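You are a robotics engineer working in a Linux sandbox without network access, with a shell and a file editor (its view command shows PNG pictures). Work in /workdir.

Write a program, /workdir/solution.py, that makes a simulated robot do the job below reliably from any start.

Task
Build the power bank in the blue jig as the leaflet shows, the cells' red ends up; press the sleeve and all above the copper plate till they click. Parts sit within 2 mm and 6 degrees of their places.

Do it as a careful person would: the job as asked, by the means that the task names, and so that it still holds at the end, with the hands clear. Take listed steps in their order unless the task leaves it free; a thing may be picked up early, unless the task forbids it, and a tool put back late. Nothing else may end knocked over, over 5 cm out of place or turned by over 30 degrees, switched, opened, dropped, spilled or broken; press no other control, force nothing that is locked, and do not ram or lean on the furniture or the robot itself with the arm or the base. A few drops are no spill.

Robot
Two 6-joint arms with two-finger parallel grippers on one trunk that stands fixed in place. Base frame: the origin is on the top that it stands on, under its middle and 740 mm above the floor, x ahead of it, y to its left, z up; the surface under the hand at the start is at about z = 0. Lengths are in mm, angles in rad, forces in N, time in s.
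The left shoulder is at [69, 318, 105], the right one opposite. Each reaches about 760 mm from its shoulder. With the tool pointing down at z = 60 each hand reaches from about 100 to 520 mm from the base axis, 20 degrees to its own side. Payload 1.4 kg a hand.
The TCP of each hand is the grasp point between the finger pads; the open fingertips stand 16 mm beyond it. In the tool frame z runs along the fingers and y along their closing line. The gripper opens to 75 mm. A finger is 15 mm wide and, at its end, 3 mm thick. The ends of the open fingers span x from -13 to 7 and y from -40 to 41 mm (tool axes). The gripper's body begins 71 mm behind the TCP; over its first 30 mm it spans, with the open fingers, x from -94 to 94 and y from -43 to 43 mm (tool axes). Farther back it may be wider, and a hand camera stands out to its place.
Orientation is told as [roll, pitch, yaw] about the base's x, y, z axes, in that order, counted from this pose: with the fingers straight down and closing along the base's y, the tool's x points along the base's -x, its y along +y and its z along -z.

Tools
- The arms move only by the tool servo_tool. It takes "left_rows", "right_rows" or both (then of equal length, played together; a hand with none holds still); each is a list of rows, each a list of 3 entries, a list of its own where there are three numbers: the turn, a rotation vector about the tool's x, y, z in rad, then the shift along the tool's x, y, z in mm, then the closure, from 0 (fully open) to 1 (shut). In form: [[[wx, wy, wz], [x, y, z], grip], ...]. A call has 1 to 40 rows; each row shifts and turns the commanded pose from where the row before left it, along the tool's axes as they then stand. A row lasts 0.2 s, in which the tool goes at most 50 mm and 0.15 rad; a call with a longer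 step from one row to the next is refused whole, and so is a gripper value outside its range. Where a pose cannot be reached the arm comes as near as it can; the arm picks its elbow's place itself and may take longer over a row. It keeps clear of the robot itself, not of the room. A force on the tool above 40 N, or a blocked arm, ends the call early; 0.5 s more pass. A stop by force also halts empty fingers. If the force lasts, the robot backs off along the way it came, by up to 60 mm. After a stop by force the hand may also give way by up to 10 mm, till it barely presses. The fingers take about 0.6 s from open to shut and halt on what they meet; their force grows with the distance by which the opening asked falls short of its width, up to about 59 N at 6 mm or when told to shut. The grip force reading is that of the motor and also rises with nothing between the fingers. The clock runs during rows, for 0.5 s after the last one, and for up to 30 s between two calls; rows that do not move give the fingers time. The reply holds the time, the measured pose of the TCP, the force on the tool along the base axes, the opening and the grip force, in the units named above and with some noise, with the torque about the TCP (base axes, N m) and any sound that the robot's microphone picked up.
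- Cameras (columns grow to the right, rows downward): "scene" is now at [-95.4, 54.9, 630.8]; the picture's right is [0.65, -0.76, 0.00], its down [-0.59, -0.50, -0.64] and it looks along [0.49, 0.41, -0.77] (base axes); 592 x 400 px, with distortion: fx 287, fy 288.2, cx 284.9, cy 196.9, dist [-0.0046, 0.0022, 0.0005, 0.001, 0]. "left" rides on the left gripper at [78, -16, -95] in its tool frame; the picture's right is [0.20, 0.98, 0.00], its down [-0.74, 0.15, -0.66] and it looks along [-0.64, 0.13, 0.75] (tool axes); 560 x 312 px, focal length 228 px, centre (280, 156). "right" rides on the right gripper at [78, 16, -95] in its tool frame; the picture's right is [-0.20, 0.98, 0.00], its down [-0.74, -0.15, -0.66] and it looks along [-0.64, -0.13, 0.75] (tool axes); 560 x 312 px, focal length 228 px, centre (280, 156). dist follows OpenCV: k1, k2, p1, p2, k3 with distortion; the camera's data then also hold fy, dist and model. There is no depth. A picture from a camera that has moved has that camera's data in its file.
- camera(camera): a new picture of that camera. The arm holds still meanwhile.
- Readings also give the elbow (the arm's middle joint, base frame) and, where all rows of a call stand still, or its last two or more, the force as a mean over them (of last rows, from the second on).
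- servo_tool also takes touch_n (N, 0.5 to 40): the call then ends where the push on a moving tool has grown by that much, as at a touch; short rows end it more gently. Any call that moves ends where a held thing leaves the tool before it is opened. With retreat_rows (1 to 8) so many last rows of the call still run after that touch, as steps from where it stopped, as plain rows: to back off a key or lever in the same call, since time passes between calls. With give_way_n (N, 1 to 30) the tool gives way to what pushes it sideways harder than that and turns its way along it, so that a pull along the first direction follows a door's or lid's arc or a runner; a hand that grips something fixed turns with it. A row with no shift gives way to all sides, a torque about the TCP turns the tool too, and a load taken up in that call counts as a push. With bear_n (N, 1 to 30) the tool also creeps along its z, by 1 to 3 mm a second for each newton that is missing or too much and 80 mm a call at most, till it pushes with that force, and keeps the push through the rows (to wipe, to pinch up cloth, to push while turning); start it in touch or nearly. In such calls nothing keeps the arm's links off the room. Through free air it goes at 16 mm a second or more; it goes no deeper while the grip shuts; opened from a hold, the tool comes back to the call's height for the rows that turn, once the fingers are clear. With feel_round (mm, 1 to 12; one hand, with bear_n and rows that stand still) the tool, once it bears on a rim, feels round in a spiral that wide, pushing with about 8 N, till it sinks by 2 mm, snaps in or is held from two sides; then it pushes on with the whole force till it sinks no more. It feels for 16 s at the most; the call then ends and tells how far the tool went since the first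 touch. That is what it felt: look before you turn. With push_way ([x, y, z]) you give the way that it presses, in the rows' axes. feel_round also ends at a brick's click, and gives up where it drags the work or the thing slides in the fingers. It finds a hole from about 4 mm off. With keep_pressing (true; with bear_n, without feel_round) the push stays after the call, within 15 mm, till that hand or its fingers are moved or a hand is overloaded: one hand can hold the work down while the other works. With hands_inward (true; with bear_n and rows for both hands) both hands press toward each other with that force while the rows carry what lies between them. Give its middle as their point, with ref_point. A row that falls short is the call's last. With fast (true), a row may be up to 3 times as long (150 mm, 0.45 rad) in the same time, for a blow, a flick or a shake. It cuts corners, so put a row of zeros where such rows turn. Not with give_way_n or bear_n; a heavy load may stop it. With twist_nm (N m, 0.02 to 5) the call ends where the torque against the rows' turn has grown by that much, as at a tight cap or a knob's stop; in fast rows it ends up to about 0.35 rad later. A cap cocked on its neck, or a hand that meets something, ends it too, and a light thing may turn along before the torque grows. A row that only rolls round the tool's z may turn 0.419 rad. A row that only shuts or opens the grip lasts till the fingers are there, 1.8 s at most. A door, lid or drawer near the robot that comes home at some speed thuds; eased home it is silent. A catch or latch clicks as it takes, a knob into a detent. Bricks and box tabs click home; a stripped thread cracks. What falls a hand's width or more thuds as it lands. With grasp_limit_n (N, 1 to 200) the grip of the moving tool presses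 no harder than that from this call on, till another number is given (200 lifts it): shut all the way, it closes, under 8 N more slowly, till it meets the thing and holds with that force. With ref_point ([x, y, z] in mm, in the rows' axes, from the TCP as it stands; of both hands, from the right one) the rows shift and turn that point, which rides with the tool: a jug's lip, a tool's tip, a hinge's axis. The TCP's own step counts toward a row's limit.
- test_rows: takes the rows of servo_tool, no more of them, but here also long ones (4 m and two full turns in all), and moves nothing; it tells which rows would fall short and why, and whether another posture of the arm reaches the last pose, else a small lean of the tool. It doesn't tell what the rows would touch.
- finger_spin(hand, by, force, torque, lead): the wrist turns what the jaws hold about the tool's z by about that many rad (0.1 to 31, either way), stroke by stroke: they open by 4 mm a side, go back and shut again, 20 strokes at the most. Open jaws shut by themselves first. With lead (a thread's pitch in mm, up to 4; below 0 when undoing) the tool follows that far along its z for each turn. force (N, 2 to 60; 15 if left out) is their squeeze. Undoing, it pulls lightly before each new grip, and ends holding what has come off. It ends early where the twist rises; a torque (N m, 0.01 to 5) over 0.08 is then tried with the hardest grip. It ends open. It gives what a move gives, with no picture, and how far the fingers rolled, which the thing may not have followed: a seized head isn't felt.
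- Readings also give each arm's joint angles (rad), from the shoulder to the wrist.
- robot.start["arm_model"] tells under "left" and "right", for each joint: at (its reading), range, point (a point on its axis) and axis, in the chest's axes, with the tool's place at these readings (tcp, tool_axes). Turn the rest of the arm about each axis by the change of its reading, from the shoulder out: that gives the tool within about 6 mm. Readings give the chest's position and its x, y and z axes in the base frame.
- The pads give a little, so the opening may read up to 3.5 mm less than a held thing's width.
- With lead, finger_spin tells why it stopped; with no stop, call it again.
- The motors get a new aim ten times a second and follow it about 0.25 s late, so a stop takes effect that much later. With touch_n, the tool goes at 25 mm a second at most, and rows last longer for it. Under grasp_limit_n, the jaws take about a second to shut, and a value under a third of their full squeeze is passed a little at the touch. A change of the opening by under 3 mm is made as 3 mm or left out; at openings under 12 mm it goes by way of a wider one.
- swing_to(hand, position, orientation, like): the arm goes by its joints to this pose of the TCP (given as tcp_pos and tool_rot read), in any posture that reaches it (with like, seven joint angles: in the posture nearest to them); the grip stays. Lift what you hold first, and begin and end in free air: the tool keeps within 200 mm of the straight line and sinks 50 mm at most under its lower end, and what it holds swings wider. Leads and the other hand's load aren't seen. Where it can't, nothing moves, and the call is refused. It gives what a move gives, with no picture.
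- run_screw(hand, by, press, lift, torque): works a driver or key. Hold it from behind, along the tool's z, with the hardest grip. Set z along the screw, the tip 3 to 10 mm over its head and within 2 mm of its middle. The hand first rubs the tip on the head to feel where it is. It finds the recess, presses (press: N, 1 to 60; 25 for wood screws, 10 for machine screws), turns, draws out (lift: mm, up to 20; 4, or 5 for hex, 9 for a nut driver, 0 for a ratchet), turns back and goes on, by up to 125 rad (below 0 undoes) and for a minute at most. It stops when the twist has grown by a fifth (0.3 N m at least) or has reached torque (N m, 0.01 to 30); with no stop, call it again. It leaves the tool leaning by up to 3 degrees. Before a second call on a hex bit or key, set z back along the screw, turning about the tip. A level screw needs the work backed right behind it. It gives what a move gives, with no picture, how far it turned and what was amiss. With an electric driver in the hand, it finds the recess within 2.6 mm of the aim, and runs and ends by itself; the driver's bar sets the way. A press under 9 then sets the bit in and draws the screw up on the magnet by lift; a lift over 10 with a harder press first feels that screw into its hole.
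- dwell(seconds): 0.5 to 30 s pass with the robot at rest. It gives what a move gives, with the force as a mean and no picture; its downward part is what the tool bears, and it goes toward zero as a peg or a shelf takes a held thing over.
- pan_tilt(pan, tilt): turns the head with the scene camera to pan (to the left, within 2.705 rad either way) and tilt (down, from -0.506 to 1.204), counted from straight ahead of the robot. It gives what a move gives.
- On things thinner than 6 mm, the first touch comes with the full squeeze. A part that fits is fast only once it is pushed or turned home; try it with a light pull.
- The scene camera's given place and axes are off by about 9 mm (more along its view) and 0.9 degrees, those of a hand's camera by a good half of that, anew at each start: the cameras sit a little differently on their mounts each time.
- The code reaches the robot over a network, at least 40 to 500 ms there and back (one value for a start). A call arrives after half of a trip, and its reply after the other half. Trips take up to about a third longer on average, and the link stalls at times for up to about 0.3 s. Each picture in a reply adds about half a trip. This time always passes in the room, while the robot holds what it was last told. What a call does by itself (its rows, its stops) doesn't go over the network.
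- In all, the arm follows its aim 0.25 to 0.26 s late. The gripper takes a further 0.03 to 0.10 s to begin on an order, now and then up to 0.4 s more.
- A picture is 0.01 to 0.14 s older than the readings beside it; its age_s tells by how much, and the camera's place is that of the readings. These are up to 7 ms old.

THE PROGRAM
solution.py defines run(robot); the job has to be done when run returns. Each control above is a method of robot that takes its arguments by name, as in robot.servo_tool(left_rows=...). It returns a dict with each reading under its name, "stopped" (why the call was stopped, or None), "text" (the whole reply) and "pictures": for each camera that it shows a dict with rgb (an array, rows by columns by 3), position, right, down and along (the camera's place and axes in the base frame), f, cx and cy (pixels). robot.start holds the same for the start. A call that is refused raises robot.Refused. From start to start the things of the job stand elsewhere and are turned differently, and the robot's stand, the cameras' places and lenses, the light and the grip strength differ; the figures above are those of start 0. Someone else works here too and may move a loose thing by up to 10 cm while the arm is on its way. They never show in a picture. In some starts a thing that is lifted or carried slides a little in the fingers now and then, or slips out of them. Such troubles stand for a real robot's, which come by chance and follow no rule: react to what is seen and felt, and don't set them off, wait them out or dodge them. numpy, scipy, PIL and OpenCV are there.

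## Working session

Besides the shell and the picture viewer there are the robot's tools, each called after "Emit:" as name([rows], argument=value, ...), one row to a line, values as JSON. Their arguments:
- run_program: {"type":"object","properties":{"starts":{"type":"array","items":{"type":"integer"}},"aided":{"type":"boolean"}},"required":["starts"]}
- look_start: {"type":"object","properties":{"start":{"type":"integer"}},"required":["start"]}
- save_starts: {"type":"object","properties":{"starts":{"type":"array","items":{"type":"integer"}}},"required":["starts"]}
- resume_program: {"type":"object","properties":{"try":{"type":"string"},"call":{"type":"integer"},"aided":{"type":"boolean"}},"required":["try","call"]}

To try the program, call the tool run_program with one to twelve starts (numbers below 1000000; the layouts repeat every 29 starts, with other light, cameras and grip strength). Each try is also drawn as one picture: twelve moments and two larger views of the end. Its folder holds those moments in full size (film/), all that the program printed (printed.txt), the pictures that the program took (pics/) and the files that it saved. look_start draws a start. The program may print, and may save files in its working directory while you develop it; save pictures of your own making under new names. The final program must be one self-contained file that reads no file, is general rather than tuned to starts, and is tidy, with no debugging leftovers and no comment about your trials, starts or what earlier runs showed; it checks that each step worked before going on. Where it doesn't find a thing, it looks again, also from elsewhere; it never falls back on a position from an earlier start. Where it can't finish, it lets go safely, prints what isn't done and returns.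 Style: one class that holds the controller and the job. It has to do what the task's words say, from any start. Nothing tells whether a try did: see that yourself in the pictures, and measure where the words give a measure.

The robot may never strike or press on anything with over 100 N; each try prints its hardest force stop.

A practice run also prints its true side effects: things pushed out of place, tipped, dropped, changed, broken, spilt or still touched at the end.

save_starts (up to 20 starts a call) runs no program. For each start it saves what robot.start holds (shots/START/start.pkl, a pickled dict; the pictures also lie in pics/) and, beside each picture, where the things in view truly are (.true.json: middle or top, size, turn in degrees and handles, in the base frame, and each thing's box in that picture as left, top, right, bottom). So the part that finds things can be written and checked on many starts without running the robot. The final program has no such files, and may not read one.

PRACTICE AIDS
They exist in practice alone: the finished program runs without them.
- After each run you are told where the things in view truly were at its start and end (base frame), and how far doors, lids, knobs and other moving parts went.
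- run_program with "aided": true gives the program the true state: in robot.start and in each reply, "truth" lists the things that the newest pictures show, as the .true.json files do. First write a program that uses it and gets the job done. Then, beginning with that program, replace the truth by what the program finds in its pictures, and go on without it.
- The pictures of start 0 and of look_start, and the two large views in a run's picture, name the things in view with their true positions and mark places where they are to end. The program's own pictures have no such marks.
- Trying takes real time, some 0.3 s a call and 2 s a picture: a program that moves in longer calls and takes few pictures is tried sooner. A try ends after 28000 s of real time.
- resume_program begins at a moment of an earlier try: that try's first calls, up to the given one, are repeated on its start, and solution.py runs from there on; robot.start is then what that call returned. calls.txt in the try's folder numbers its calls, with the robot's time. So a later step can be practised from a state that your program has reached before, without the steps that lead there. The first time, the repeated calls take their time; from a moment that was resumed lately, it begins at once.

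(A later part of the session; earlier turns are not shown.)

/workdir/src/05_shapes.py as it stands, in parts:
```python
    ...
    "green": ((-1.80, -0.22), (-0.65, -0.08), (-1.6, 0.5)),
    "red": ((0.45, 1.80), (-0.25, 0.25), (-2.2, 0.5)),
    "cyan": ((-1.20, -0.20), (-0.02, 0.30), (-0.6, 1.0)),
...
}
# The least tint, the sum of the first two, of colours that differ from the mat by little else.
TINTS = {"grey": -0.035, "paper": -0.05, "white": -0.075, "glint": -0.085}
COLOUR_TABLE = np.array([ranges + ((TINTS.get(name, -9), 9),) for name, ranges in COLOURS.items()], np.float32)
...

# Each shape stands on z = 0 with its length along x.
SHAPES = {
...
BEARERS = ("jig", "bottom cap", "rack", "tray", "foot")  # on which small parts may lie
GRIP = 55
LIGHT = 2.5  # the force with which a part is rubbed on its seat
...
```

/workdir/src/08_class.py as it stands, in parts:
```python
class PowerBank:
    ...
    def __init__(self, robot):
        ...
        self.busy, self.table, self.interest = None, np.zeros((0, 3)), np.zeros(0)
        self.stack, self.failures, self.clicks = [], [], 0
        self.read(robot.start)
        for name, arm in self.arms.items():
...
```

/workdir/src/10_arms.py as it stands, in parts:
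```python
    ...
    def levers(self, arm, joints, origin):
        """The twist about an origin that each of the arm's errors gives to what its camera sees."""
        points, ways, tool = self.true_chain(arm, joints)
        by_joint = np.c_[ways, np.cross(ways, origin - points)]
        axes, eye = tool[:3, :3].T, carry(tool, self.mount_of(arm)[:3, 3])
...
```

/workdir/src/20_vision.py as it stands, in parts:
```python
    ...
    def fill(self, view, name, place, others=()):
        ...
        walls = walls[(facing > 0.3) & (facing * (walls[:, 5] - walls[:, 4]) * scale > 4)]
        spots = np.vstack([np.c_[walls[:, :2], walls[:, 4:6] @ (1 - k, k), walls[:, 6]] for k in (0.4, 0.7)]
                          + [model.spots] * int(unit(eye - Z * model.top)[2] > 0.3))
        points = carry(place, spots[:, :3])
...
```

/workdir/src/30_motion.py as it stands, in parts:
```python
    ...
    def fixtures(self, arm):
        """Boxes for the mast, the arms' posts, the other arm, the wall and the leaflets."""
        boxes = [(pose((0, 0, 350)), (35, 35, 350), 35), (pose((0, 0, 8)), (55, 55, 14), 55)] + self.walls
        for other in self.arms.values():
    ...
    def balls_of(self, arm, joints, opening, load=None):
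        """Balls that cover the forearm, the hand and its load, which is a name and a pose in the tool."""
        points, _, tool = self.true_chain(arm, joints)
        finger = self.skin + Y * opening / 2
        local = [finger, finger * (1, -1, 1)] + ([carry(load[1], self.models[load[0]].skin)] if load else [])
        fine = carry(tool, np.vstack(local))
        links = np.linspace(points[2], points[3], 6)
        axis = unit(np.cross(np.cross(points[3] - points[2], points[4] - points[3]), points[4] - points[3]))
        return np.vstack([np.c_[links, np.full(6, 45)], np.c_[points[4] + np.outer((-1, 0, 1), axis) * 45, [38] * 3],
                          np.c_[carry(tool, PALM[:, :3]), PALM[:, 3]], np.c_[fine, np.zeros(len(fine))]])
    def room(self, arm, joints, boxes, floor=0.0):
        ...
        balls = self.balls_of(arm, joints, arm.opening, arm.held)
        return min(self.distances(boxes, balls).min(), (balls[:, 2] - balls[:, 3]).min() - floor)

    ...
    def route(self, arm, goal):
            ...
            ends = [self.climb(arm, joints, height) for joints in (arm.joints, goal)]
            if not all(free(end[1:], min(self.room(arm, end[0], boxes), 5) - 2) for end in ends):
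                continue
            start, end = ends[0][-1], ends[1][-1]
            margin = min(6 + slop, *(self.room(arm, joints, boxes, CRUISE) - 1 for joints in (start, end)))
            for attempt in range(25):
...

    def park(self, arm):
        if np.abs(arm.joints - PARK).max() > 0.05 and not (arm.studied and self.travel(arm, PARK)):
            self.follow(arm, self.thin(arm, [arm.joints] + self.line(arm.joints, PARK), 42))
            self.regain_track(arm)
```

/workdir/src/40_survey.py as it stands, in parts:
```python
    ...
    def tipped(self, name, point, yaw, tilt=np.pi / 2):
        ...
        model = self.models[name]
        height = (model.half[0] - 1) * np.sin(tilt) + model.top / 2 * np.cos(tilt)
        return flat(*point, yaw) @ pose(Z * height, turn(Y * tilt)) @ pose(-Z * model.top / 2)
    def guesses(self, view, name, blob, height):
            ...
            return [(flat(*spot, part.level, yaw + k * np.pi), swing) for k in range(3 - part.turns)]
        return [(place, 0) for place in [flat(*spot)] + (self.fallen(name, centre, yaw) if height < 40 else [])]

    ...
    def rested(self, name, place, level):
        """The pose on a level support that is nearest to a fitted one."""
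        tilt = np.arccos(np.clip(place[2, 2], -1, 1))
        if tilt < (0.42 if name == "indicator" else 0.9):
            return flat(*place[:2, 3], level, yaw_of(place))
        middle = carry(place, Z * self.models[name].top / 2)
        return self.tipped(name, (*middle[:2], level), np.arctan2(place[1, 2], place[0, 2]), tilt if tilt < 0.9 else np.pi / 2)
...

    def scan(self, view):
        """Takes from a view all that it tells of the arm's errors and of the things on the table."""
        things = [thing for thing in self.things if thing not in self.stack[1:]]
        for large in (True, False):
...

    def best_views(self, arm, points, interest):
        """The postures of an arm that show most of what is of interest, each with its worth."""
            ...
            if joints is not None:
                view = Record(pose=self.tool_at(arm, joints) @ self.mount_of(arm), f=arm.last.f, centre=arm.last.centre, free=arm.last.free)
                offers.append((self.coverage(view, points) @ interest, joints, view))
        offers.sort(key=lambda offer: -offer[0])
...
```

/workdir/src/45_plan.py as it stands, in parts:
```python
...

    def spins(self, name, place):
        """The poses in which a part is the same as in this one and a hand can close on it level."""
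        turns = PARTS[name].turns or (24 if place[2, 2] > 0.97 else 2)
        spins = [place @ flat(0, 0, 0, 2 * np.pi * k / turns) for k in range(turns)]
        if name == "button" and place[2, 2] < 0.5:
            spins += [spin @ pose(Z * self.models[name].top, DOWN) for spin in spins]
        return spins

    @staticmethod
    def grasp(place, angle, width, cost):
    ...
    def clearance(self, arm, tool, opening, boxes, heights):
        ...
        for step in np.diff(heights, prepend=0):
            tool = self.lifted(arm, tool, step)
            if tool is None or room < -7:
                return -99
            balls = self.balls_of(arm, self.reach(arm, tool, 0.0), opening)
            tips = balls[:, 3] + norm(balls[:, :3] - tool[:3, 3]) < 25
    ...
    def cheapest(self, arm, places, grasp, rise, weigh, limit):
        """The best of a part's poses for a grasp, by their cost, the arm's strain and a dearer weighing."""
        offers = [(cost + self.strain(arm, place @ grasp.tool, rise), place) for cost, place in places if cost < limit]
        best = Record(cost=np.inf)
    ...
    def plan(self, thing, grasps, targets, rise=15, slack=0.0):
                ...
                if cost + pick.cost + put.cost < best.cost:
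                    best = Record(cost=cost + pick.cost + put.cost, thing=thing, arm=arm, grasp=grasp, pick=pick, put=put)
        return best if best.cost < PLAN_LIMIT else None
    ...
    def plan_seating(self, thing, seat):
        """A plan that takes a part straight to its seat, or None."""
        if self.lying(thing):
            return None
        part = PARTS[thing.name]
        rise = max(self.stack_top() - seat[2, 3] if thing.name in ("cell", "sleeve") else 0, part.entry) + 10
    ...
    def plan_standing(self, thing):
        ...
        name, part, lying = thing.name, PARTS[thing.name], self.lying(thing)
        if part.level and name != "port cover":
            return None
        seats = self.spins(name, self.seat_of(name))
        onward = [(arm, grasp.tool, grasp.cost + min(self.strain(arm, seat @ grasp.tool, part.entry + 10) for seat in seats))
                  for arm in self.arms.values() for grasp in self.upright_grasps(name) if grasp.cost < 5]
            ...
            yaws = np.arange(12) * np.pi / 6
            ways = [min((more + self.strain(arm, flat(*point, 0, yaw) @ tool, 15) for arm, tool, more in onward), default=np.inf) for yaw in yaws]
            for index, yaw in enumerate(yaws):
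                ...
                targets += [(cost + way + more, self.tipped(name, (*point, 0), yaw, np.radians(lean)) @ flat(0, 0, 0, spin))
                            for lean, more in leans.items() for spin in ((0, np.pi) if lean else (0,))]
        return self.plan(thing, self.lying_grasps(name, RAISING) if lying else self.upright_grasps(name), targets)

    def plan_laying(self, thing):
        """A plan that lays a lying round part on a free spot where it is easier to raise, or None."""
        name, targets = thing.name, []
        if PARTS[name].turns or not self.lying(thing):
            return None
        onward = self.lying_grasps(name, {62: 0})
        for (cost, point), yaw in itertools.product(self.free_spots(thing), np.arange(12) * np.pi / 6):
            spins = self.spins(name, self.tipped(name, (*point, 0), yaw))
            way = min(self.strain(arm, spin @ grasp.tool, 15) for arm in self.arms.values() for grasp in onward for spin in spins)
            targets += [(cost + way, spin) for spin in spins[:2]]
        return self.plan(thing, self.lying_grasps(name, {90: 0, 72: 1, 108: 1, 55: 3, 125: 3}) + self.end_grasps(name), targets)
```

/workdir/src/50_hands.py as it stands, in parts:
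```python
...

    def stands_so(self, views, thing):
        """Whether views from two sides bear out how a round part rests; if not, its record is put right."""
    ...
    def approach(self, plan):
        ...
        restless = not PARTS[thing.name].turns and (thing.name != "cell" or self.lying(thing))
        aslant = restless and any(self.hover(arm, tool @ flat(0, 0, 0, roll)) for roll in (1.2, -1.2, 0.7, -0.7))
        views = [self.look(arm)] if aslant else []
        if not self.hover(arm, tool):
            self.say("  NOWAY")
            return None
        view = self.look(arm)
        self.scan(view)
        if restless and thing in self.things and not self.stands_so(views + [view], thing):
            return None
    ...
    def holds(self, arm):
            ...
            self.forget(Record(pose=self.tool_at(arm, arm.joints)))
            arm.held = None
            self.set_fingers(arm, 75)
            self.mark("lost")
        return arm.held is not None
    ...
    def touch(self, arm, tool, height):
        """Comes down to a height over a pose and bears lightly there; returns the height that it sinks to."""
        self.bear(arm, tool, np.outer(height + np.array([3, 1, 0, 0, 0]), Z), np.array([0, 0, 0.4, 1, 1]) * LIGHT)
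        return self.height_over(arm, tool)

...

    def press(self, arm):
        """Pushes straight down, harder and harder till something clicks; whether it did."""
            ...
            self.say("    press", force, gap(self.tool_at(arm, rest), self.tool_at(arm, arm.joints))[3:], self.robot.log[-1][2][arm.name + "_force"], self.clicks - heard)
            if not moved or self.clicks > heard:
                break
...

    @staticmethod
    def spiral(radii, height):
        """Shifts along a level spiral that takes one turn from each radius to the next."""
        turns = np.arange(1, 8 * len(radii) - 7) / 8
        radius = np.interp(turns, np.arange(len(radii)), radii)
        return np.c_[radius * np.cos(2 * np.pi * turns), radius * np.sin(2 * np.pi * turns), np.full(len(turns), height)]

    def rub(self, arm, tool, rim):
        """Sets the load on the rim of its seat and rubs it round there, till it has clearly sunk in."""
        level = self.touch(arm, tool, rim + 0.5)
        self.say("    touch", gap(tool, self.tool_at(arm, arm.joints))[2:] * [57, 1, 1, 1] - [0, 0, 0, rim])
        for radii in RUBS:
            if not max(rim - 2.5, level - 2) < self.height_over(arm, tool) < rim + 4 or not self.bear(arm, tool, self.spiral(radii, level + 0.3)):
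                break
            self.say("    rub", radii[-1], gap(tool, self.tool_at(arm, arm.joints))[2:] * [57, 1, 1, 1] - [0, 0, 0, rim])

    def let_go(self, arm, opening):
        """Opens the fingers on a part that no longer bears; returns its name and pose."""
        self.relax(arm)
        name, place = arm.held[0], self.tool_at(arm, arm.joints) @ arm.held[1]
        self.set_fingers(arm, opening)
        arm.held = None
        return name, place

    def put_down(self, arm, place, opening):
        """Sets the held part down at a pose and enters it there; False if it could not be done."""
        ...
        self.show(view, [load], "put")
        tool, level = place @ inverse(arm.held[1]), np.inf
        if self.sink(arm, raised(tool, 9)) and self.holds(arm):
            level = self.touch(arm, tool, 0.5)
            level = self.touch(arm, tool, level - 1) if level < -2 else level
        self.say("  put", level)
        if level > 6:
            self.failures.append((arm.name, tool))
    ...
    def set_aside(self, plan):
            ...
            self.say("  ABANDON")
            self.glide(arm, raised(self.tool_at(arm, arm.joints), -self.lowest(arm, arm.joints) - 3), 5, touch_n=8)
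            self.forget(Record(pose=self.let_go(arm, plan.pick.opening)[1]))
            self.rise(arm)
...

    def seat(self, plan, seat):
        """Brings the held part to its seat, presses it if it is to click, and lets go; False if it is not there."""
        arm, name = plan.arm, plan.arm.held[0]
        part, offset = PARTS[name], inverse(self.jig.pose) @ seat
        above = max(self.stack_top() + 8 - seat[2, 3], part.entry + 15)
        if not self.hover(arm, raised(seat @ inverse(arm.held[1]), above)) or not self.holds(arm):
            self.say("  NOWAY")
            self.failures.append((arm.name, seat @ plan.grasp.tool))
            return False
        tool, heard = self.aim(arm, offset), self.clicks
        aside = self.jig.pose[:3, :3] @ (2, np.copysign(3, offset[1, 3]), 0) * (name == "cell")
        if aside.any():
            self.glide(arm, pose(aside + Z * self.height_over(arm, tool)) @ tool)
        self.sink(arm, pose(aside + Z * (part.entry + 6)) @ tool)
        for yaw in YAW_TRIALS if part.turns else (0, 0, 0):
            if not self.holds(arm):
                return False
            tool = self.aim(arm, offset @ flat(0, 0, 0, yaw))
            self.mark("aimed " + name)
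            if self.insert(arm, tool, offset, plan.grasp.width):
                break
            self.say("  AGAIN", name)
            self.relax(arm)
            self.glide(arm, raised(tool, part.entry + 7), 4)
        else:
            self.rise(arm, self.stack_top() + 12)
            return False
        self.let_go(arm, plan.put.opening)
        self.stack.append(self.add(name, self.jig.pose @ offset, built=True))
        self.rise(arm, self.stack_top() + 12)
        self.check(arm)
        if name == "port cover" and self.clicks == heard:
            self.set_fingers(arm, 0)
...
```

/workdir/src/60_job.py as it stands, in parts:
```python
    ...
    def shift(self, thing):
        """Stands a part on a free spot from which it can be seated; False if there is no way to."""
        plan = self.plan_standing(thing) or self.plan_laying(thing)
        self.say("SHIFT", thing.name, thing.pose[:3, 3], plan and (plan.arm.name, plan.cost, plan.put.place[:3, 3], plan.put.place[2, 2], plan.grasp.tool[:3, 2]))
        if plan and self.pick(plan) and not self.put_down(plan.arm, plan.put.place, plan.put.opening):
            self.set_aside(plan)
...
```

```bash
cd /workdir && cat tools/plans.py | cut -c1-220; for f in runs/024*/log.txt; do awk '/check/{l=$0} /MARK.*built (cell|sleeve|bottom)/{print $5,$6,l}' $f; done | sed 's/[][]/ /g; s/  */ /g' | awk '$NF>2.2 || $NF<-1.5' | head -12
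```

```text
"""plans.py layouts... : planner on true layouts"""
exec(open('/workdir/dev/vis.py').read());exec(open('/workdir/tools/gt.py').read())
def world(L):
    v=V();T=truth(L)
    for a in v.arms.values(): a.errors[:]=0
    for n,p,t in T:
        til=np.radians(t['tilt']);yaw=np.radians(t['yaw'])
        if til>.3: pl=v.tipped(n,p*(1,1,0),yaw+np.pi/2,til)
        else: pl=flat(p[0],p[1],PARTS[n].level if PARTS[n].level or v.models[n].radius>15 else p[2]-v.models[n].top/2,yaw)
        v.add(n,pl)
    c=v.loose('copper plate')[0].pose;c=flat(*c[:2,3],0,yaw_of(c))
    v.jig=v.add('jig',c@flat(-139,-95),built=True);v.stack=[v.jig]
    v.add('tray',c@flat(35,0),built=True);v.add('rack',v.jig.pose@flat(-185,15),built=True)
    if not v.loose('top cap'): v.add('top cap',v.jig.pose@flat(0,195))
    if not v.loose('port cover'): v.add('port cover',c@flat(95,78,16))
    for a in v.arms.values(): v.add('foot',pose(a.base),built=True)
    x,y=v.jig.pose[:2,3]
    v.walls=[(pose((0,y+570+500,0)),(2000,500,2000),0),(v.jig.pose@flat(80,275,0,np.pi/2)@pose(axes=turn(Y*LEAFLET_LEAN))@pose((60,0,140)),(60,200,200),0)]
    return v
def desc(pl):
    t=pl.grasp.tool;til=np.degrees(np.arctan2(t[0,2]+t[1,2],-t[2,2]))
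    return f'{pl.arm.name[0]}{til:+.0f}:{pl.cost:.0f}'+('W' if pl.grasp.width==5 else '')
if __name__=='__main__':
  for L in map(int,sys.argv[1:]):
    v=world(L);out=[];t0=time.process_time()
    for name in PARTS:
        for hole in (HOLES if name=='cell' else [(0,0,0)]):
            seat=v.seat_of(name,hole);pl=None;c=v.loose(name)
            for th in sorted(c,key=lambda t:norm(t.pose[:3,3]-seat[:3,3])):
                pl=v.plan_seating(th,seat)
                if pl: break
            out.append(name.split()[0][:5]+' '+(desc(pl) if pl else 'none' if not c else 'LYING' if v.lying(th) else 'FAIL'+str(th.pose[:2,3].round())))
            if c: v.things.remove(th)
            v.stack.append(v.add(name,seat,built=True))
            if pl: v.busy=pl.arm
    print(L,v.jig.pose[:2,3].round(),'%.0fs'%(time.process_time()-t0),' | '.join(out),flush=True)
cell cpu check 0.61 0.61 100 1.18 -1.33 0. -0.83 0.8 2.59 
cell cpu check 0.58 0.58 116 0.24 -0.52 0.5 -1.21 0.19 2.94 
cell cpu check 0.64 0.59 105 -1.03 -0.06 0.32 -1.29 -0.39 2.68 
cell cpu check 0.56 0.56 116 -0.84 -1.28 -0.07 -1.18 0.31 2.59 
cell cpu check 0.65 0.59 102 -1.38 -0.02 -0.07 -0.27 0.04 2.24 
cell cpu check 0.65 0.65 115 -0.21 -0.51 0.33 -1.3 0.52 2.47 
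cell cpu check 0.57 0.57 115 0.47 -0.65 -0.41 -0.99 0.06 2.32 
cell cpu check 0.58 0.58 106 -1.42 2.13 -0.1 -2.02 0.91 3.23 
cell cpu check 0.62 0.62 115 -0.91 -0.95 -0.05 -0.48 0.73 2.85 
cell cpu check 0.57 0.57 118 -0.53 -0.01 0.08 -0.76 -0.28 2.25 
cell cpu check 0.69 0.69 94 -1.39 0.98 0.03 -0.47 0.5 2.5 
cell cpu check 0.71 0.71 113 -0.39 1.11 0.17 0.86 0.44 2.78 
```

```bash
cd /workdir && grep -A400 "built board" runs/024_start47/log.txt | grep "  down" | awk '{printf "%s/%s ",$2,$3}'; echo; for s in 35 40 42 46 48; do echo -n "$s: "; awk '/built board/{f=1} /built indicator/{f=0} f&&/  down/{printf "%s/%s ",$2,$3} f&&/snap/{printf "SNAP "}' runs/024_start$s/log.txt; echo; done; W=130 tools/lg.sh 024_start46 "aimed button" "AGAIN" | head -18; python tools/tr.py 024_start46 500 530 button | cut -c1-70 | head -14
```

```text
0.0/-0.36 0.0/-0.44 0.0/-0.74 0.0/-0.27 0.0/-0.66 0.0/-0.27 0.0/-0.85 0.0/-0.66 0.0/-0.85 0.0/-0.57 0.0/-0.61 0.0/-0.37 
35: 0.0/1.13 SNAP 
40: 0.0/0.71 SNAP 0.0/0.91 SNAP 0.0/2.26 SNAP 
42: 0.0/-0.21 SNAP 0.0/0.18 SNAP 0.0/0.05 SNAP 
46: 0.0/3.3 0.0/0.63 SNAP 0.0/-2.33 0.0/-2.14 0.0/-2.43 0.0/-1.38 0.0/-1.13 0.0/-0.43 0.0/-0.9 0.0/-0.22 0.0/-0.95 0.0/-3.4 0.0/-0.92 0.0/-2.81 0.0/-2.73 0.0/-1.71 0.0/-2.18 0.0/0.43 0.0/-0.75 0.0/-1.04 
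48: 0.0/0.18 SNAP 
== MARK 500 aimed button cpu 77 wall 1457 rss 250
 touch [0.17 0.54 0.1 0.77]
 rub 8 [0.24 4.01 -0.21 1. ]
 rub 8 [0.32 5.18 0.07 0.75]
 rub 6 [0.25 3.77 -0.33 0.67]
 rub 4 [0.11 3.24 0.69 0.89]
 rub 0 [0.12 1.01 1.53 0.9 ]
 down 0.0 3.3
 press 7 [0.18 -0.01 -1. ] [1.5, 0.6, 9.4] 0
 press 13 [0.97 -0.32 -1.61] [-1.2, -1.7, 12.4] 0
 press 19 [0.95 -0.13 -2.31] [0.7, 1.2, 20.8] 0
 press 24 [0.03 -0.15 -3.74] [0.0, 0.2, 24.0] 0
 press 28 [-0.59 -0.39 -7.52] [0.7, 0.4, 26.0] 0
 press 31 [-0.72 -0.11 -9.03] [0.1, -0.3, 30.3] 0
 press 33 [-1.15 0.38 -9.62] [-1.4, -2.6, 31.7] 0
 press 33 [-1.26 0.58 -9.64] [-1.4, -2.2, 32.0] 0
 AGAIN button
500 camer 0 cap [255,-1] z[101,114] t1 y-34 
501 servo 5 cap [254,0] z[95,109] t1 y-34 
502 servo 16 cap [257,0] z[96,109] t1 y-34 
503 servo 16 cap [259,0] z[96,109] t1 y-34 
504 servo 16 cap [257,0] z[96,109] t1 y-34 
505 servo 16 cap [257,1] z[96,109] t1 y-34 
506 servo 16 cap [256,1] z[95,109] t1 y-35 
507 servo 3 cap [256,1] z[95,109] t1 y-34 
509 servo 3 cap [256,1] z[94,108] t1 y-34 
511 servo 3 cap [256,1] z[94,108] t1 y-33 
512 servo 3 cap [256,1] z[94,108] t1 y-34 
515 servo 3 cap [256,1] z[95,109] t2 y-36 
516 servo 2 cap [256,1] z[96,110] t2 y-36 
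517 servo 2 cap [254,0] z[100,114] t1 y-36 
```

```bash
cd /workdir && W=140 tools/lg.sh 024_start46 "built button" "AGAIN" "rub\|press\|explore" | head -30; grep -n "aimed torch" runs/024_start46/log.txt | head -2 | cut -c1-50; python tools/tr.py 024_start46 535 640 torch | awk 'NR<4||NR%4==0' | cut -c1-70 | head -16
```

```text
== MARK 531 built button cpu 78 wall 1587 rss 251
PLAN torch left 10.02 [125.07 -190.11 0.92] [0.28 0. -0.96] 30
 stands 0.06 0.61 1.0 [(0.61, 1.0), (0.19, 0.0), (0.2, 0.0), (0.09, 0.0), (0.61, 1.0), (0.16, -0.0), (0.12, 0.0), (0.11, -0.0)]
 spot torch 0.58 1.0 [-0.49 -2.51 -0.08 2.29 -2.63 1.08]
 spot torch 0.54 1.0 [-1.99 -2.04 -3.82 2.8 -3.28 1.95]
 #541 l n=5 {} pos [129.3, -195.7, 29.9] F [0.8, -0.9, -0.1] op 30.4 {'left hand out of reach, approached as far as the arm can': "row 3 (ro
 ground 7.73 7.95 3.26 7.95
 #544 l n=2 {} pos [127.6, -194.6, 30.5] F [-0.3, 1.7, -1.7] op 30.4 {'left hand out of reach, approached as far as the arm can': "row 1 (ro
 land [-0.02 0.46 0.55]
 load torch 0.41 35 [-0.02 0.08 -0. 0.21 0.97 -1.67] wide 0.51 35 [-0.04 -0.32 0.03 3.25 0.23 -6.6 ]
 stack 0.41 1250 [-0.13 -0.02 0.37 2.01 1.51 1.1 ] 0.42 1227 [0.16 0. 0.04 0.07]
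 load torch 0.36 35 [-0.02 -0.11 -0. -0.02 1.04 -1.46] wide 0.46 35 [-0.06 -0.27 0.03 3.21 0.4 -6.33]
 stack 0.42 1184 [-0.18 -0.04 0.31 2.45 1.75 1.42] 0.44 1157 [0.11 0.01 0.02 0.07]
== MARK 551 aimed torch cpu 80 wall 1620 rss 251
 touch [-0.16 -1.77 2.75 -4.73]
 down 0.0 -2.33
 AGAIN torch
1048:== MARK 551 aimed torch cpu 80 wall 1620 rss 
1063:== MARK 564 aimed torch cpu 80 wall 1652 rss 
535 camer 0 module [124,-187] z[0,12] t0 y156 
545 servo 1 module [127,-184] z[3,15] t1 y157 
546 servo 9 module [125,-184] z[89,102] t2 y156 
547 servo 9 module [261,5] z[121,133] t1 y-170 
554 servo 3 module [262,10] z[96,108] t1 y-169 
561 servo 3 module [262,10] z[97,109] t1 y-169 
566 servo 3 module [261,8] z[96,109] t1 y-168 
571 servo 3 module [260,7] z[95,108] t1 y-168 
580 servo 3 module [260,9] z[96,108] t2 y-168 
584 servo 3 module [260,8] z[95,108] t2 y-167 
590 servo 4 module [262,5] z[122,135] t0 y-166 
596 servo 1 module [122,-183] z[0,12] t0 y160 
632 servo 5 module [264,8] z[96,109] t1 y-158 
638 servo 3 module [264,9] z[95,108] t0 y-158 
```

```bash
cd /workdir && cp -r src dev/src_024 && cat > /tmp/ed.py <<'EOF'
import re
def sub(f,a,b,n=1):
    p='/workdir/src/'+f;s=open(p).read()
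    assert s.count(a)>=1,(f,a[:60]);assert n!=1 or s.count(a)==1,(f,'multi',a[:60])
    open(p,'w').write(s.replace(a,b))
def fn(f,name,new):
    """replace a whole method"""
    p='/workdir/src/'+f;s=open(p).read()
    m=re.search(r'(    @staticmethod\n)?    def %s\(.*?(?=\n    @staticmethod\n|\n    def |\n    # ---|\Z)'%name,s,re.S);assert m,name
    open(p,'w').write(s[:m.start()]+(new.strip('\n')+'\n' if new else '')+s[m.end()+(not new):])
EOF
cat > /tmp/e1.py <<'EOF'
exec(open('/tmp/ed.py').read())
# ---- guard
sub('05_shapes.py','''# Each shape stands''','''# What the robot keeps apart by itself: balls in the left hand, balls in a finger from its pad's plane,
# and rods (two ends and a radius) for the mast, the arms' posts and their feet.
GUARD_HAND = np.array([(88, -20, -108, 11), (-55, 0, -86, 42)])
GUARD_FINGER = np.array([(5, 3.5, 10, -1), (-10, -3.5, -11, 14), (-84, 14.5, -58, 9), (-50, 6.5, -55, 17),
                         (-3, 12.5, -55, 12)])
GUARD_RODS = np.array([(15, 0, 46, -150, 0, 503, 23), (15, 0, 24, -9, 0, 73, 44)]
                      + [(60, y, 65, 60, y, 117, 41) for y in (-300, 300)]
                      + [(x, y - 84, 40, x, y + 84, 40, 31) for x in (47, 73) for y in (-300, 300)], float)

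# Each shape stands''')
fn('10_arms.py','reach','''
    def guard(self, arm, joints, opening):
        """The room that is left, at some readings, before the robot would refuse to move for fear of its own body."""
        points, ways, tool = self.chain(arm, joints)
        finger = GUARD_FINGER + (0, opening / 2, 0, 0)
        hand = np.vstack([GUARD_HAND * (1, -SIDE[arm.name], 1, 1), finger, finger * (1, -1, 1, 1)])
        centres, radii = np.vstack([points[3:5], carry(tool, hand[:, :3])]), np.r_[45, 35, hand[:, 3]]
        along = unit(points[2] - points[1])
        inward = np.cross(ways[1], along)
        upper = np.r_[points[1] - 10 * inward - 3 * along, points[1] - 36 * inward + 200 * along, 57]
        starts, ends, girths = np.split(np.vstack([upper, GUARD_RODS])[:, None], (3, 6), 2)
        shares = np.clip(((centres - starts) * (ends - starts)).sum(2) / norm(ends - starts) ** 2, 0, 1)
        rooms = norm(centres - starts - shares[..., None] * (ends - starts)) - radii - girths[..., 0]
        wrist_out = (points[4] - points[0]) @ np.cross(ways[1], Z)
        return min(rooms.min(), wrist_out - 25)

    def reach(self, arm, tool, margin=0.05, opening=None):
        """The readings at which the tool truly has this pose; None beyond the joints' range or too near the body."""
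        true = self.joints_for(arm, pose(-arm.errors[10:13]) @ tool)
        if true is None or (true < JOINT_LOW).any() or (true > JOINT_HIGH).any():
            return None
        joints = true - self.errors_at(arm, true - arm.errors[:6])
        within = min((joints - JOINT_LOW).min(), (JOINT_HIGH - joints).min()) > margin
        return joints if within and self.guard(arm, joints, opening or arm.opening) > 2 + 200 * margin else None
''')
sub('30_motion.py','''boxes = [(pose((0, 0, 350)), (35, 35, 350), 35), (pose((0, 0, 8)), (55, 55, 14), 55)] + self.walls''',
 '''boxes = [self.rod(rod[:3], rod[3:6], rod[6] - 3) for rod in GUARD_RODS[:2]]
        boxes += [(pose((0, 0, 8)), (55, 55, 14), 55)] + self.walls''')
sub('30_motion.py','''        points, _, tool = self.true_chain(arm, joints)
        finger = self.skin''','''        points, ways, tool = self.true_chain(arm, joints)
        finger = self.skin''')
sub('30_motion.py','''        links = np.linspace(points[2], points[3], 6)
''','''        corner = points[3] - turn(ways[2] * np.arctan2(60, 245)) @ unit(points[3] - points[2]) * 245
        links = np.vstack([points[2], np.linspace(corner, points[3], 6)])
''')
sub('30_motion.py','np.full(6, 45)','np.full(7, 45)')
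sub('30_motion.py','''        return min(self.distances(boxes, balls).min(), (balls[:, 2] - balls[:, 3]).min() - floor)''',
'''        allowed = 999 if self.guard(arm, joints, arm.opening) > 3 else -99
        return min(self.distances(boxes, balls).min(), (balls[:, 2] - balls[:, 3]).min() - floor, allowed)''')
fn('30_motion.py','lifted','''
    def lifted(self, arm, tool, height, opening=None):
        """The tool's pose higher up, leaning and shifting as far as it must; None if there is no such pose."""
        outward = (tool[:3, 3] - arm.base) * (1, 1, 0)
        lean, shift = (0.04, -1.5) if norm(outward) > 190 else (0.025, 2.5)
        ways = [np.r_[np.cross(unit(outward), Z) * lean, shift * unit(outward)], np.r_[0, 0, 0, 2, 0, 0]]
        leaned = (nudge(raised(tool, height), k * way) for k in range(8) for way in ways[:1 + (k > 0)])
        return next((place for place in leaned if self.reach(arm, place, 0.01, opening) is not None), None)
''')
sub('30_motion.py','''            if not all(free(end[1:], min(self.room(arm, end[0], boxes), 5) - 2) for end in ends):''',
'''            if not all(free(end[1:], np.clip(self.room(arm, end[0], boxes), -20, 5) - 2) for end in ends):''')
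sub('30_motion.py','''margin = min(6 + slop, *(self.room(arm, joints, boxes, CRUISE) - 1 for joints in (start, end)))''',
'''margin = max(min(6 + slop, *(self.room(arm, joints, boxes, CRUISE) - 1 for joints in (start, end))), -60)''')
fn('30_motion.py','park','''
    def park(self, arm):
        if np.abs(arm.joints - PARK).max() > 0.05 and not (arm.studied and self.travel(arm, PARK)):
            path = self.climb(arm, arm.joints, 2 * CRUISE) if arm.studied else [arm.joints]
            self.follow(arm, self.thin(arm, path + self.line(path[-1], PARK), 42))
            self.regain_track(arm)
''')
# ---- planning
fn('45_plan.py','lying','''
    @staticmethod
    def lying(thing):
        return abs(thing.pose[2, 2]) < 0.5

    @staticmethod
    def upended(thing):
        return thing.pose[2, 2] < -0.5

    def swapped(self, name, place):
        """A round part's pose with its ends swapped."""
        return place @ pose(Z * self.models[name].top, DOWN)
''')
fn('45_plan.py','spins','''
    def spins(self, name, place):
        """The poses in which a part is the same as in this one, for all that is known, and a hand can close on it level."""
        turns = PARTS[name].turns or (24 if abs(place[2, 2]) > 0.97 else 2)
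        spins = [place @ flat(0, 0, 0, 2 * np.pi * k / turns) for k in range(turns)]
        if name == "button" and abs(place[2, 2]) < 0.5 and not self.button_tried:
            spins += [self.swapped(name, spin) for spin in spins]
        return spins
''')
sub('08_class.py','''self.stack, self.failures, self.clicks = [], [], 0''','''self.stack, self.failures, self.clicks = [], [], 0
        self.dropped, self.button_tried = set(), False''')
fn('45_plan.py','strain','''
    def strain(self, arm, place, grasp, rise=15):
        """What speaks against an arm's having a grasp on a part at a pose and rising straight from there."""
        tool, postures = place @ grasp.tool, []
        for height in (-4, rise):
            postures.append(self.reach(arm, raised(tool, height), 0.03, min(grasp.width + 11, 75)))
            if postures[-1] is None:
                return np.inf
        margins = np.minimum(postures - JOINT_LOW, JOINT_HIGH - postures).min(0)
        cramped = 0.15 * max(25 - self.guard(arm, postures[0], grasp.width), 0)
        return cramped + 10 * np.maximum(0.25 - margins, 0).sum() + norm(tool[:3, 3] - arm.base) / 150 + abs(postures[0][5])
''')
sub('45_plan.py','self.lifted(arm, tool, step)','self.lifted(arm, tool, step, opening)')
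sub('45_plan.py','self.reach(arm, tool, 0.0), opening)','self.reach(arm, tool, 0.0, opening), opening)')
sub('45_plan.py','self.strain(arm, place @ grasp.tool, rise), place)','self.strain(arm, place, grasp, rise), place)')
sub('45_plan.py','''        if self.lying(thing):
            return None
        part = PARTS[thing.name]''','''        if self.lying(thing) or self.upended(thing):
            return None
        part = PARTS[thing.name]''')
sub('45_plan.py','''if part.level and name != "port cover":''','''if part.level and name != "port cover" or self.upended(thing):''')
sub('45_plan.py','''(arm, grasp.tool, grasp.cost + min(self.strain(arm, seat @ grasp.tool, part.entry + 10) for seat in seats))''','''(arm, grasp, grasp.cost + min(self.strain(arm, seat, grasp, part.entry + 10) for seat in seats))''')
sub('45_plan.py','''self.strain(arm, flat(*point, 0, yaw) @ tool, 15) for arm, tool, more in onward''','''self.strain(arm, flat(*point, 0, yaw), grasp) for arm, grasp, more in onward''')
sub('45_plan.py','''for lean, more in leans.items() for spin in ((0, np.pi) if lean else (0,))]''','''for lean, more in leans.items() for spin in ((0, np.pi) if lean else (0,)) if way < np.inf]''')
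fn('45_plan.py','plan_laying','''
    def plan_laying(self, thing):
        """A plan that lays a lying or upended round part on a free spot where it is easy to raise, or None."""
        name, targets = thing.name, []
        if PARTS[name].turns or thing.pose[2, 2] > 0.5:
            return None
        if self.upended(thing):
            grasps = self.lying_grasps(name, {172: 2, 160: 0, 148: 1, 136: 4})
            leans = {90: 0, 104: 0.5, 116: 2} if name != "indicator" else {90: 0}
        else:
            grasps = self.lying_grasps(name, {90: 0, 72: 1, 108: 1, 55: 3, 125: 3}) + self.end_grasps(name)
            leans = {90: 0}
        arms = [(arm, self.obstacles(arm, [thing])) for arm in self.arms.values()]
        for (cost, point), yaw in itertools.product(self.free_spots(thing), np.arange(12) * np.pi / 6):
            spins = [(0, spin) for spin in self.spins(name, self.tipped(name, (*point, 0), yaw))]
            way = 9
            for (arm, boxes), grasp in itertools.product(arms, self.lying_grasps(name, {60: 0})):
                way = min(way, self.best_pick(arm, grasp, spins, boxes, way).cost)
            targets += [(cost + way + more, self.tipped(name, (*point, 0), yaw, np.radians(lean)) @ flat(0, 0, 0, spin))
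                        for lean, more in leans.items() for spin in (0, np.pi) if way < 9]
        return self.plan(thing, grasps, targets)
''')
# ---- vision / things
sub('05_shapes.py','"red": ((0.45, 1.80), (-0.25, 0.25), (-2.2, 0.5))','"red": ((0.45, 1.80), (-0.60, 0.25), (-2.2, 0.5))')
sub('05_shapes.py','''that differ from the mat by little else.
TINTS = {''','''that differ from others by little else.
TINTS = {"red": 0.25, ''')
sub('20_vision.py','''        spots = np.vstack([np.c_[walls[:, :2], walls[:, 4:6] @ (1 - k, k), walls[:, 6]] for k in (0.4, 0.7)]
                          + [model.spots] * int(unit(eye - Z * model.top)[2] > 0.3))''','''        mirrors = (model.spots[:, 3] == list(COLOURS).index("steel")) & (place[2, 2] < 0.5)
        spots = np.vstack([np.c_[walls[:, :2], walls[:, 4:6] @ (1 - k, k), walls[:, 6]] for k in (0.4, 0.7)]
                          + [model.spots[~mirrors]] * int(unit(eye - Z * model.top)[2] > 0.3))''')
sub('40_survey.py','model.top / 2 * np.cos(tilt)','model.top / 2 * abs(np.cos(tilt))')
sub('40_survey.py','''        return [(place, 0) for place in [flat(*spot)] + (self.fallen(name, centre, yaw) if height < 40 else [])]''',
'''        standing = [flat(*spot)] + [self.swapped(name, flat(*spot))] * (name in self.dropped and name in MARKS)
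        return [(place, 0) for place in standing + (self.fallen(name, centre, yaw) if height < 40 else [])]''')
sub('05_shapes.py','''GRIP = 55''','''MARKS = {"torch": (0, -1), "indicator": (-1, 0)}  # how the tones on a top differ from those at its rim
GRIP = 55''')
sub('40_survey.py','''        tilt = np.arccos(np.clip(place[2, 2], -1, 1))
        if tilt <''','''        tilt = np.arccos(np.clip(place[2, 2], -1, 1))
        if tilt > 2.5:
            return self.swapped(name, self.rested(name, self.swapped(name, place), level))
        if tilt <''')
sub('40_survey.py','''    def scan(self, view):
        """Takes from a view all that it tells of the arm's errors and of the things on the table."""
        things = [thing for thing in self.things if thing not in self.stack[1:]]''','''    def scan(self, view, but=None):
        """Takes from a view all that it tells of the arm's errors and of the things on the table, but for one."""
        things = [thing for thing in self.things if thing not in self.stack[1:] and thing is not but]''')
sub('40_survey.py','''                view = Record(pose=self.tool_at(arm, joints) @ self.mount_of(arm), f=arm.last.f, centre=arm.last.centre, free=arm.last.free)
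''','''                view = self.preview(arm, joints)
''')
sub('40_survey.py','''    def best_views(self''','''    def preview(self, arm, joints):
        """What is known beforehand of the view at some readings."""
        place = self.tool_at(arm, joints) @ self.mount_of(arm)
        return Record(pose=place, f=arm.last.f, centre=arm.last.centre, free=arm.last.free)

    def go_round(self, arm, thing, usual):
        """Takes the camera where it sees an end of a lying thing, or another side than at the usual readings."""
        middle, boxes, offers = self.middle(thing), self.obstacles(arm), []
        known = unit(self.preview(arm, usual).pose[:3, 3] - middle)
        for distance in self.chance.uniform(175, 240, 300):
            joints = self.viewpoint(arm, middle, distance)
            if joints is not None:
                view = self.preview(arm, joints)
                ray = unit(view.pose[:3, 3] - middle)
                worth = min(abs(ray @ thing.pose[:3, 2]), 0.7) if self.lying(thing) else min(norm(ray - known), 0.55)
                worth *= self.coverage(view, middle[None], True)[0]
                offers.append((worth - 0.04 * norm(joints - usual) - distance / 1000, joints))
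        offers.sort(key=lambda offer: -offer[0])
        free = (joints for _, joints in offers if self.room(arm, joints, boxes, CRUISE - 10) > 8)
        return any(self.travel(arm, joints) for joints in itertools.islice(free, 3))

    def best_views(self''')
EOF
python /tmp/e1.py && cat > /tmp/e2.py <<'EOF'
exec(open('/tmp/ed.py').read())
f='50_hands.py'
fn(f,'ground','''
    def room_under(self, arm, tool):
        """How far the bare hand can sink from a pose before it meets the table or what may bear a small part."""
        joints = self.reach(arm, tool, 0.0)
        if joints is None:
            return np.inf
        balls = self.balls_of(arm, joints, arm.opening)
        return (balls[:, 2] - balls[:, 3] - self.support(balls[:, :3])).min()

    def ground(self, arm, view, name, place, tool):
        """The pose of a part too small for a picture to tell its distance, by feeling for what it rests on."""
        drop = self.room_under(arm, tool)
        if drop > 14 or self.reach(arm, raised(tool, -drop - 3), 0.0) is None or not self.glide(arm, raised(tool, 9), 7):
            return place
        error = self.touch(arm, raised(tool, -drop), 0) + 0.3
        self.relax(arm)
        self.say("  ground", drop, error, self.level_of(name, place))
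        if not -4.2 < error < 5.5:
            return place
        floors = error + np.r_[0, self.support(carry(place, [Z * self.models[name].top / 2]))]
        return self.settled(view, name, place, floors[np.abs(floors - self.level_of(name, place)).argmin()])
''')
fn(f,'stands_so','''
    def wrong_end(self, views, name, place):
        """Whether the view that best shows an end of a part has the top's mark on the bottom, or none on the top."""
        top, radius = self.models[name].top, self.models[name].half[0] - 1
        facings = [unit(view.pose[:3, 3] - carry(place, Z * top / 2)) @ place[:3, 2] for view in views]
        facing, view = max(zip(facings, views), key=lambda pair: abs(pair[0]))
        place = self.fit(view, [(name, np.eye(4))], place, spread(2, 5, 1.5, 1)).pose
        rings = carry(place, [self.spiral((share * radius,) * 3, top * (facing > 0)) for share in (0.15, 0.35, 0.65, 0.88)])
        tones = self.lookup(view.tones, self.project(view, rings.reshape(-1, 3)))[:, :2].reshape(4, -1, 2) @ MARKS[name]
        contrast = np.percentile(tones[:3], 80) - np.median(tones[3])
        self.say("  end", facing, contrast)
        return abs(facing) > 0.42 and (contrast > 0.14) != (facing > 0)

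    def put_right(self, thing, place):
        self.forget(thing, 0)
        self.add(thing.name, place, *self.unrest(thing.name))

    def stands_so(self, views, thing):
        """Whether views from two sides bear out how a round part rests; its record is put right in any case."""
        name, axis, point = thing.name, thing.pose[:3, 2], self.middle(thing) * (1, 1, 0)
        places = [thing.pose, flat(*point)] + [self.swapped(name, flat(*point))] * (name in MARKS)
        guesses = [(place, 0) for place in places + self.fallen(name, point, np.arctan2(axis[1], axis[0]))]
        known, self.things = self.things, [other for other in self.things if other is not thing]
        places = [self.settled(view, name, found.pose) for view in views for found in self.best_fits(view, name, guesses, 12)]
        fits = [self.agree(views, name, place) for place in [thing.pose] + places]
        self.things = known
        for found in fits:
            if self.small(name) and found.pose[:3, 2] @ axis < -0.5:
                found.pose = self.swapped(name, found.pose)
        best = max(fits, key=lambda found: found.quality + 0.03 * (found.pose[:3, 2] @ axis > 0.93))
        self.say("  stands", [(round(float(r.quality), 2), round(float(r.pose[:3, 2] @ axis), 1)) for r in fits])
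        if best.quality < self.models[name].fair:
            return True
        if name in MARKS and self.wrong_end(views, name, best.pose):
            best.pose = self.swapped(name, best.pose)
        best.name = name
        if best.pose[:3, 2] @ axis > 0.93:
            thing.pose = pose(self.middle(best) - self.middle(thing)) @ thing.pose
            return True
        self.say("  RIVAL")
        self.put_right(thing, self.settled(views[-1], name, best.pose))
        return False
''')
sub(f,'''        aslant = restless and any(self.hover(arm, tool @ flat(0, 0, 0, roll)) for roll in (1.2, -1.2, 0.7, -0.7))
        views = [self.look(arm)] if aslant else []
        if not self.hover(arm, tool):
            self.say("  NOWAY")
            return None
        view = self.look(arm)
        self.scan(view)
''','''        over = self.over(arm, tool)
        views = [self.look(arm)] if over is not None and restless and self.go_round(arm, thing, over) else []
        if not self.hover(arm, tool):
            self.say("  NOWAY")
            return None
        view = self.look(arm)
        self.scan(view, thing if restless else None)
''')
fn(f,'hover','''
    def over(self, arm, tool):
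        """The readings that have the hand over a pose, with all of it above every loose thing; or None."""
        joints = self.reach(arm, tool, 0.0)
        return None if joints is None else self.climb(arm, joints, CRUISE + 6)[-1]

    def hover(self, arm, tool):
        joints = self.over(arm, tool)
        return joints is not None and self.travel(arm, joints)
''')
sub(f,'''            arm.held = None
            self.set_fingers(arm, 75)
''','''            self.dropped.add(arm.held[0])
            arm.held = None
''')
sub(f,'''        """Comes down to a height over a pose and bears lightly there; returns the height that it sinks to."""
        self.bear(arm, tool, np.outer(height + np.array([3, 1, 0, 0, 0]), Z), np.array([0, 0, 0.4, 1, 1]) * LIGHT)
        return self.height_over(arm, tool)''','''        """Comes down to a height over a pose and bears lightly there; the height that it sinks to, if it can."""
        moved = self.bear(arm, tool, np.outer(height + np.array([3, 1, 0, 0, 0]), Z), np.array([0, 0, 0.4, 1, 1]) * LIGHT)
        return self.height_over(arm, tool) if moved else np.inf''')
sub(f,'''    def press(self, arm):''','''    def press(self, arm, most=np.inf):''')
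sub(f,'''if not moved or self.clicks > heard:''','''if not moved or self.clicks > heard or force >= most:''')
fn(f,'rub','''
    def rub(self, arm, tool, rim, level):
        """Rubs the load round on the rim of its seat, which it touches at some level, till it has clearly sunk in."""
        for radii in RUBS:
            on_rim = max(rim - 2.5, level - 2) < self.height_over(arm, tool) < rim + 4
            if not on_rim or not self.bear(arm, tool, self.spiral(radii, level + 0.3)):
                break
            self.say("    rub", radii[-1], gap(tool, self.tool_at(arm, arm.joints))[2:] * [57, 1, 1, 1] - [0, 0, 0, rim])
''')
sub(f,'''        tool, level = place @ inverse(arm.held[1]), np.inf
''','''        tool, level = place @ inverse(arm.held[1]), np.inf
        tool = raised(tool, max(-self.room_under(arm, tool), 0))
''')
sub(f,'if level > 6:','if level > 11 or not self.holds(arm):')
sub(f,'''            self.glide(arm, raised(self.tool_at(arm, arm.joints), -self.lowest(arm, arm.joints) - 3), 5, touch_n=8)
''','''            tool, boxes = self.tool_at(arm, arm.joints), self.obstacles(arm)
            while (lower := self.reach(arm, raised(tool, -2), 0.0)) is not None and self.room(arm, lower, boxes) > 0:
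                tool = raised(tool, -2)
            self.glide(arm, tool, 6)
''')
fn(f,'insert','''
    def reseat_load(self, arm, height):
        """Corrects a small load's place by a felt height, along the line of sight, on which a picture tells little."""
        tool = self.tool_at(arm, arm.joints)
        ray = arm.taken[:3, 3] - arm.mount[:3, 3]
        arm.taken = pose(-ray * np.clip(height, -7, 7) / (tool[2, :3] @ ray)) @ arm.taken

    def insert(self, arm, tool, offset, width):
        """One attempt to bring the held part home from just over its seat; whether it worked."""
        name, part, heard = arm.held[0], PARTS[arm.held[0]], self.clicks
        stop = min(self.stop_over(arm, tool, width, self.obstacles(arm)), part.entry - 1.5)
        level = self.touch(arm, tool, part.entry + 0.5)
        self.say("    touch", gap(tool, self.tool_at(arm, arm.joints))[2:] * [57, 1, 1, 1] - [0, 0, 0, part.entry])
        self.rub(arm, tool, part.entry, level)
        for force in (1, 1.5, 2.5) if part.entry - stop > 4.5 else ():
            level = self.height_over(arm, tool)
            if not stop + 1.5 < level < part.entry - 1.2:
                break
            depths = np.linspace(level, stop + 2 * (stop > 7), int((level - stop) / 5) + 2)
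            self.bear(arm, tool, np.vstack([np.outer(depths, Z), self.spiral((4, 0), depths[-1])]), force * LIGHT)
        level = self.height_over(arm, tool)
        self.say("  down", stop, level)
        if not self.holds(arm):
            return False
        if self.small(name):
            if self.clicks == heard and not (level < part.entry + 4 and self.press(arm, 24)):
                self.reseat_load(arm, (level - part.entry) * (not -1.5 - 2 * (name == "button") < level - part.entry < 1.5))
            return self.clicks > heard
        if level > part.entry + 4:
            return False
        if part.click and name != "port cover":
            return self.clicks > heard or self.press(arm)
        if name in ("cell", "copper plate"):
            return level < 0.6 * part.entry
        return self.confined(arm, tool, offset)

    def work_in(self, plan, offset):
        """Brings the held part from above the stack into its seat, in several attempts; whether it is there."""
        arm, name = plan.arm, plan.thing.name
        part, tool = PARTS[name], self.aim(arm, offset)
        aside = self.jig.pose[:3, :3] @ (2, np.copysign(3, offset[1, 3]), 0) * (name == "cell")
        if aside.any():
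            self.glide(arm, pose(aside + Z * self.height_over(arm, tool)) @ tool)
        self.sink(arm, pose(aside + Z * (part.entry + 6)) @ tool)
        for yaw in YAW_TRIALS if part.turns else (0, 0, 0):
            if not self.holds(arm):
                break
            tool = self.aim(arm, offset @ flat(0, 0, 0, yaw))
            self.mark("aimed " + name)
            if self.insert(arm, tool, offset, plan.grasp.width):
                return True
            self.say("  AGAIN", name)
            self.relax(arm)
            self.glide(arm, raised(tool, max(self.height_over(arm, tool), part.entry) + 7), 4)
        return False

    def push_cover(self, arm, tool):
        """Presses the port cover home with shut fingers: it is too low to be pressed while it is held."""
        top = raised(tool, self.models["port cover"].top - PARTS["port cover"].tip)
        self.set_fingers(arm, 0)
        self.sink(arm, raised(top, 9))
        for _ in range(2):
            if self.touch(arm, top, 2) < 8 and self.press(arm):
                break
        self.rise(arm, self.stack_top() + 20)
        self.set_fingers(arm, 40)
''')
fn(f,'seat','''
    def seat(self, plan, seat):
        """Brings the held part to its seat, presses it if it is to click, and lets go; False if it is not there."""
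        arm, name, heard = plan.arm, plan.thing.name, self.clicks
        part, offset = PARTS[name], inverse(self.jig.pose) @ seat
        above = max(self.stack_top() + 8 - seat[2, 3], part.entry + 15)
        if not self.hover(arm, raised(seat @ inverse(arm.held[1]), above)) or not self.holds(arm):
            self.say("  NOWAY")
            self.failures.append((arm.name, seat @ plan.grasp.tool))
            return False
        home, tool = self.work_in(plan, offset), self.tool_at(arm, arm.joints)
        if not home and self.holds(arm):
            plan.refused = True
            self.rise(arm, self.stack_top() + 12)
            return False
        if home:
            self.let_go(arm, plan.put.opening)
        thing = self.add(name, seat, built=True)
        self.rise(arm, max(self.stack_top(), seat[2, 3] + self.models[name].top) + 12)
        miss = self.check(arm, thing, 0 if home else self.models[name].fair)
        if name == "port cover" and home and self.in_place(miss) and self.clicks == heard:
            self.push_cover(arm, tool)
            miss = self.check(arm, thing, 0)
        if self.in_place(miss) and (self.clicks > heard or not part.click):
            self.stack.append(thing)
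            return True
        self.say("  NOT SEATED", name, miss)
        self.forget(thing)
        if miss is not None:
            self.add(name, flat(*nudge(seat, miss)[:3, 3], yaw_of(nudge(seat, miss))), *self.unrest(name))
        return False
''')
fn(f,'check','''
    @staticmethod
    def in_place(miss):
        return miss is not None and norm(miss[:2]) < 0.13 and norm(miss[3:5]) < 3.5 and -4 < miss[5] < 5.5

    def check(self, arm, thing, least):
        """How far a part that has left the hand is from its seat, by up to three views; None if none shows it."""
        parts, miss = [(thing.name, np.eye(4))], None
        for number in range(3):
            if number and not self.go_round(arm, thing, arm.joints):
                break
            view = self.look(arm)
            moved = self.sight_stack(view, [(thing.name, thing.pose)]).pose @ inverse(self.jig.pose)
            others, seat = [(part.name, moved @ part.pose) for part in self.stack], moved @ thing.pose
            near = self.grade(view, parts, self.fit(view, parts, seat, spread(2, 2, 1, 3), others, widths=(3, 2, 1, 0.6)), others)
            far = self.locate(view, parts, seat, spread(4, 4, 4, 4), 9, 0.08 * (not self.small(thing.name)), others)
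            found = far if far.score > near.score + 0.2 else near
            self.say("  check", found.score, found.quality, found.count, gap(seat, found.pose) * [57, 57, 57, 1, 1, 1], far.score)
            self.show(view, [found], "check " + thing.name)
            if found.score > 0.25 and found.quality >= least:
                miss = gap(seat, found.pose)
                if self.in_place(miss):
                    break
        return miss
''')
sub('45_plan.py','grasp=grasp, pick=pick, put=put)','grasp=grasp, pick=pick, put=put,\n                                  refused=False)')
f='60_job.py'
sub(f,'for _ in range(10):','for _ in range(18):')
sub(f,'''                self.set_aside(plan)
            else:
                if not any(self.shift(thing) for thing in things + self.neighbours(things[0])):
                    return False
''','''                self.set_aside(plan)
                if plan.refused and name == "button":
                    self.turn_button()
            elif not any(self.shift(thing) for thing in things + self.neighbours(things[0])):
                return False
''')
sub(f,'''    def mount(self''','''    def turn_button(self):
        """The button's ends look alike but only one of them clicks: if it will not, it counts as upended."""
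        self.say("TURN")
        self.button_tried = True
        for thing in self.loose("button"):
            self.put_right(thing, self.swapped("button", thing.pose))

    def mount(self''')
EOF
python /tmp/e2.py && sed -i 's/^    v=V();T=truth(L)/    v=V();T=truth(L);v.button_tried=False/' tools/plans.py && python - <<'EOF'
exec(open('/workdir/dev/vis.py').read())
v=V()
for f in ('body','body2'):
    D=pickle.load(open(f'/workdir/dev/{f}.pkl','rb'));print(type(D),len(D),D[0] if isinstance(D,(list,tuple)) and len(D)>10 else [getattr(x,'shape',None) for x in D])
a=v.arms['left'];t=time.time()
for _ in range(1000): v.guard(a,PARK,75)
print((time.time()-t),v.guard(a,PARK,75),v.guard(v.arms['right'],PARK,75))
EOF
```

```text
<class 'list'> 15819 ('left', array([ 1.13, -0.3 ,  2.03,  1.12,  1.67, -1.68]), 0, -1)
<class 'tuple'> 7 [(15819, 6), (15819,), (15819,), (15819, 6, 3), (15819, 4, 4), (15819, 6, 3), (15819,)]
0.1704723834991455 39.012574570706846 39.012574570706846
```

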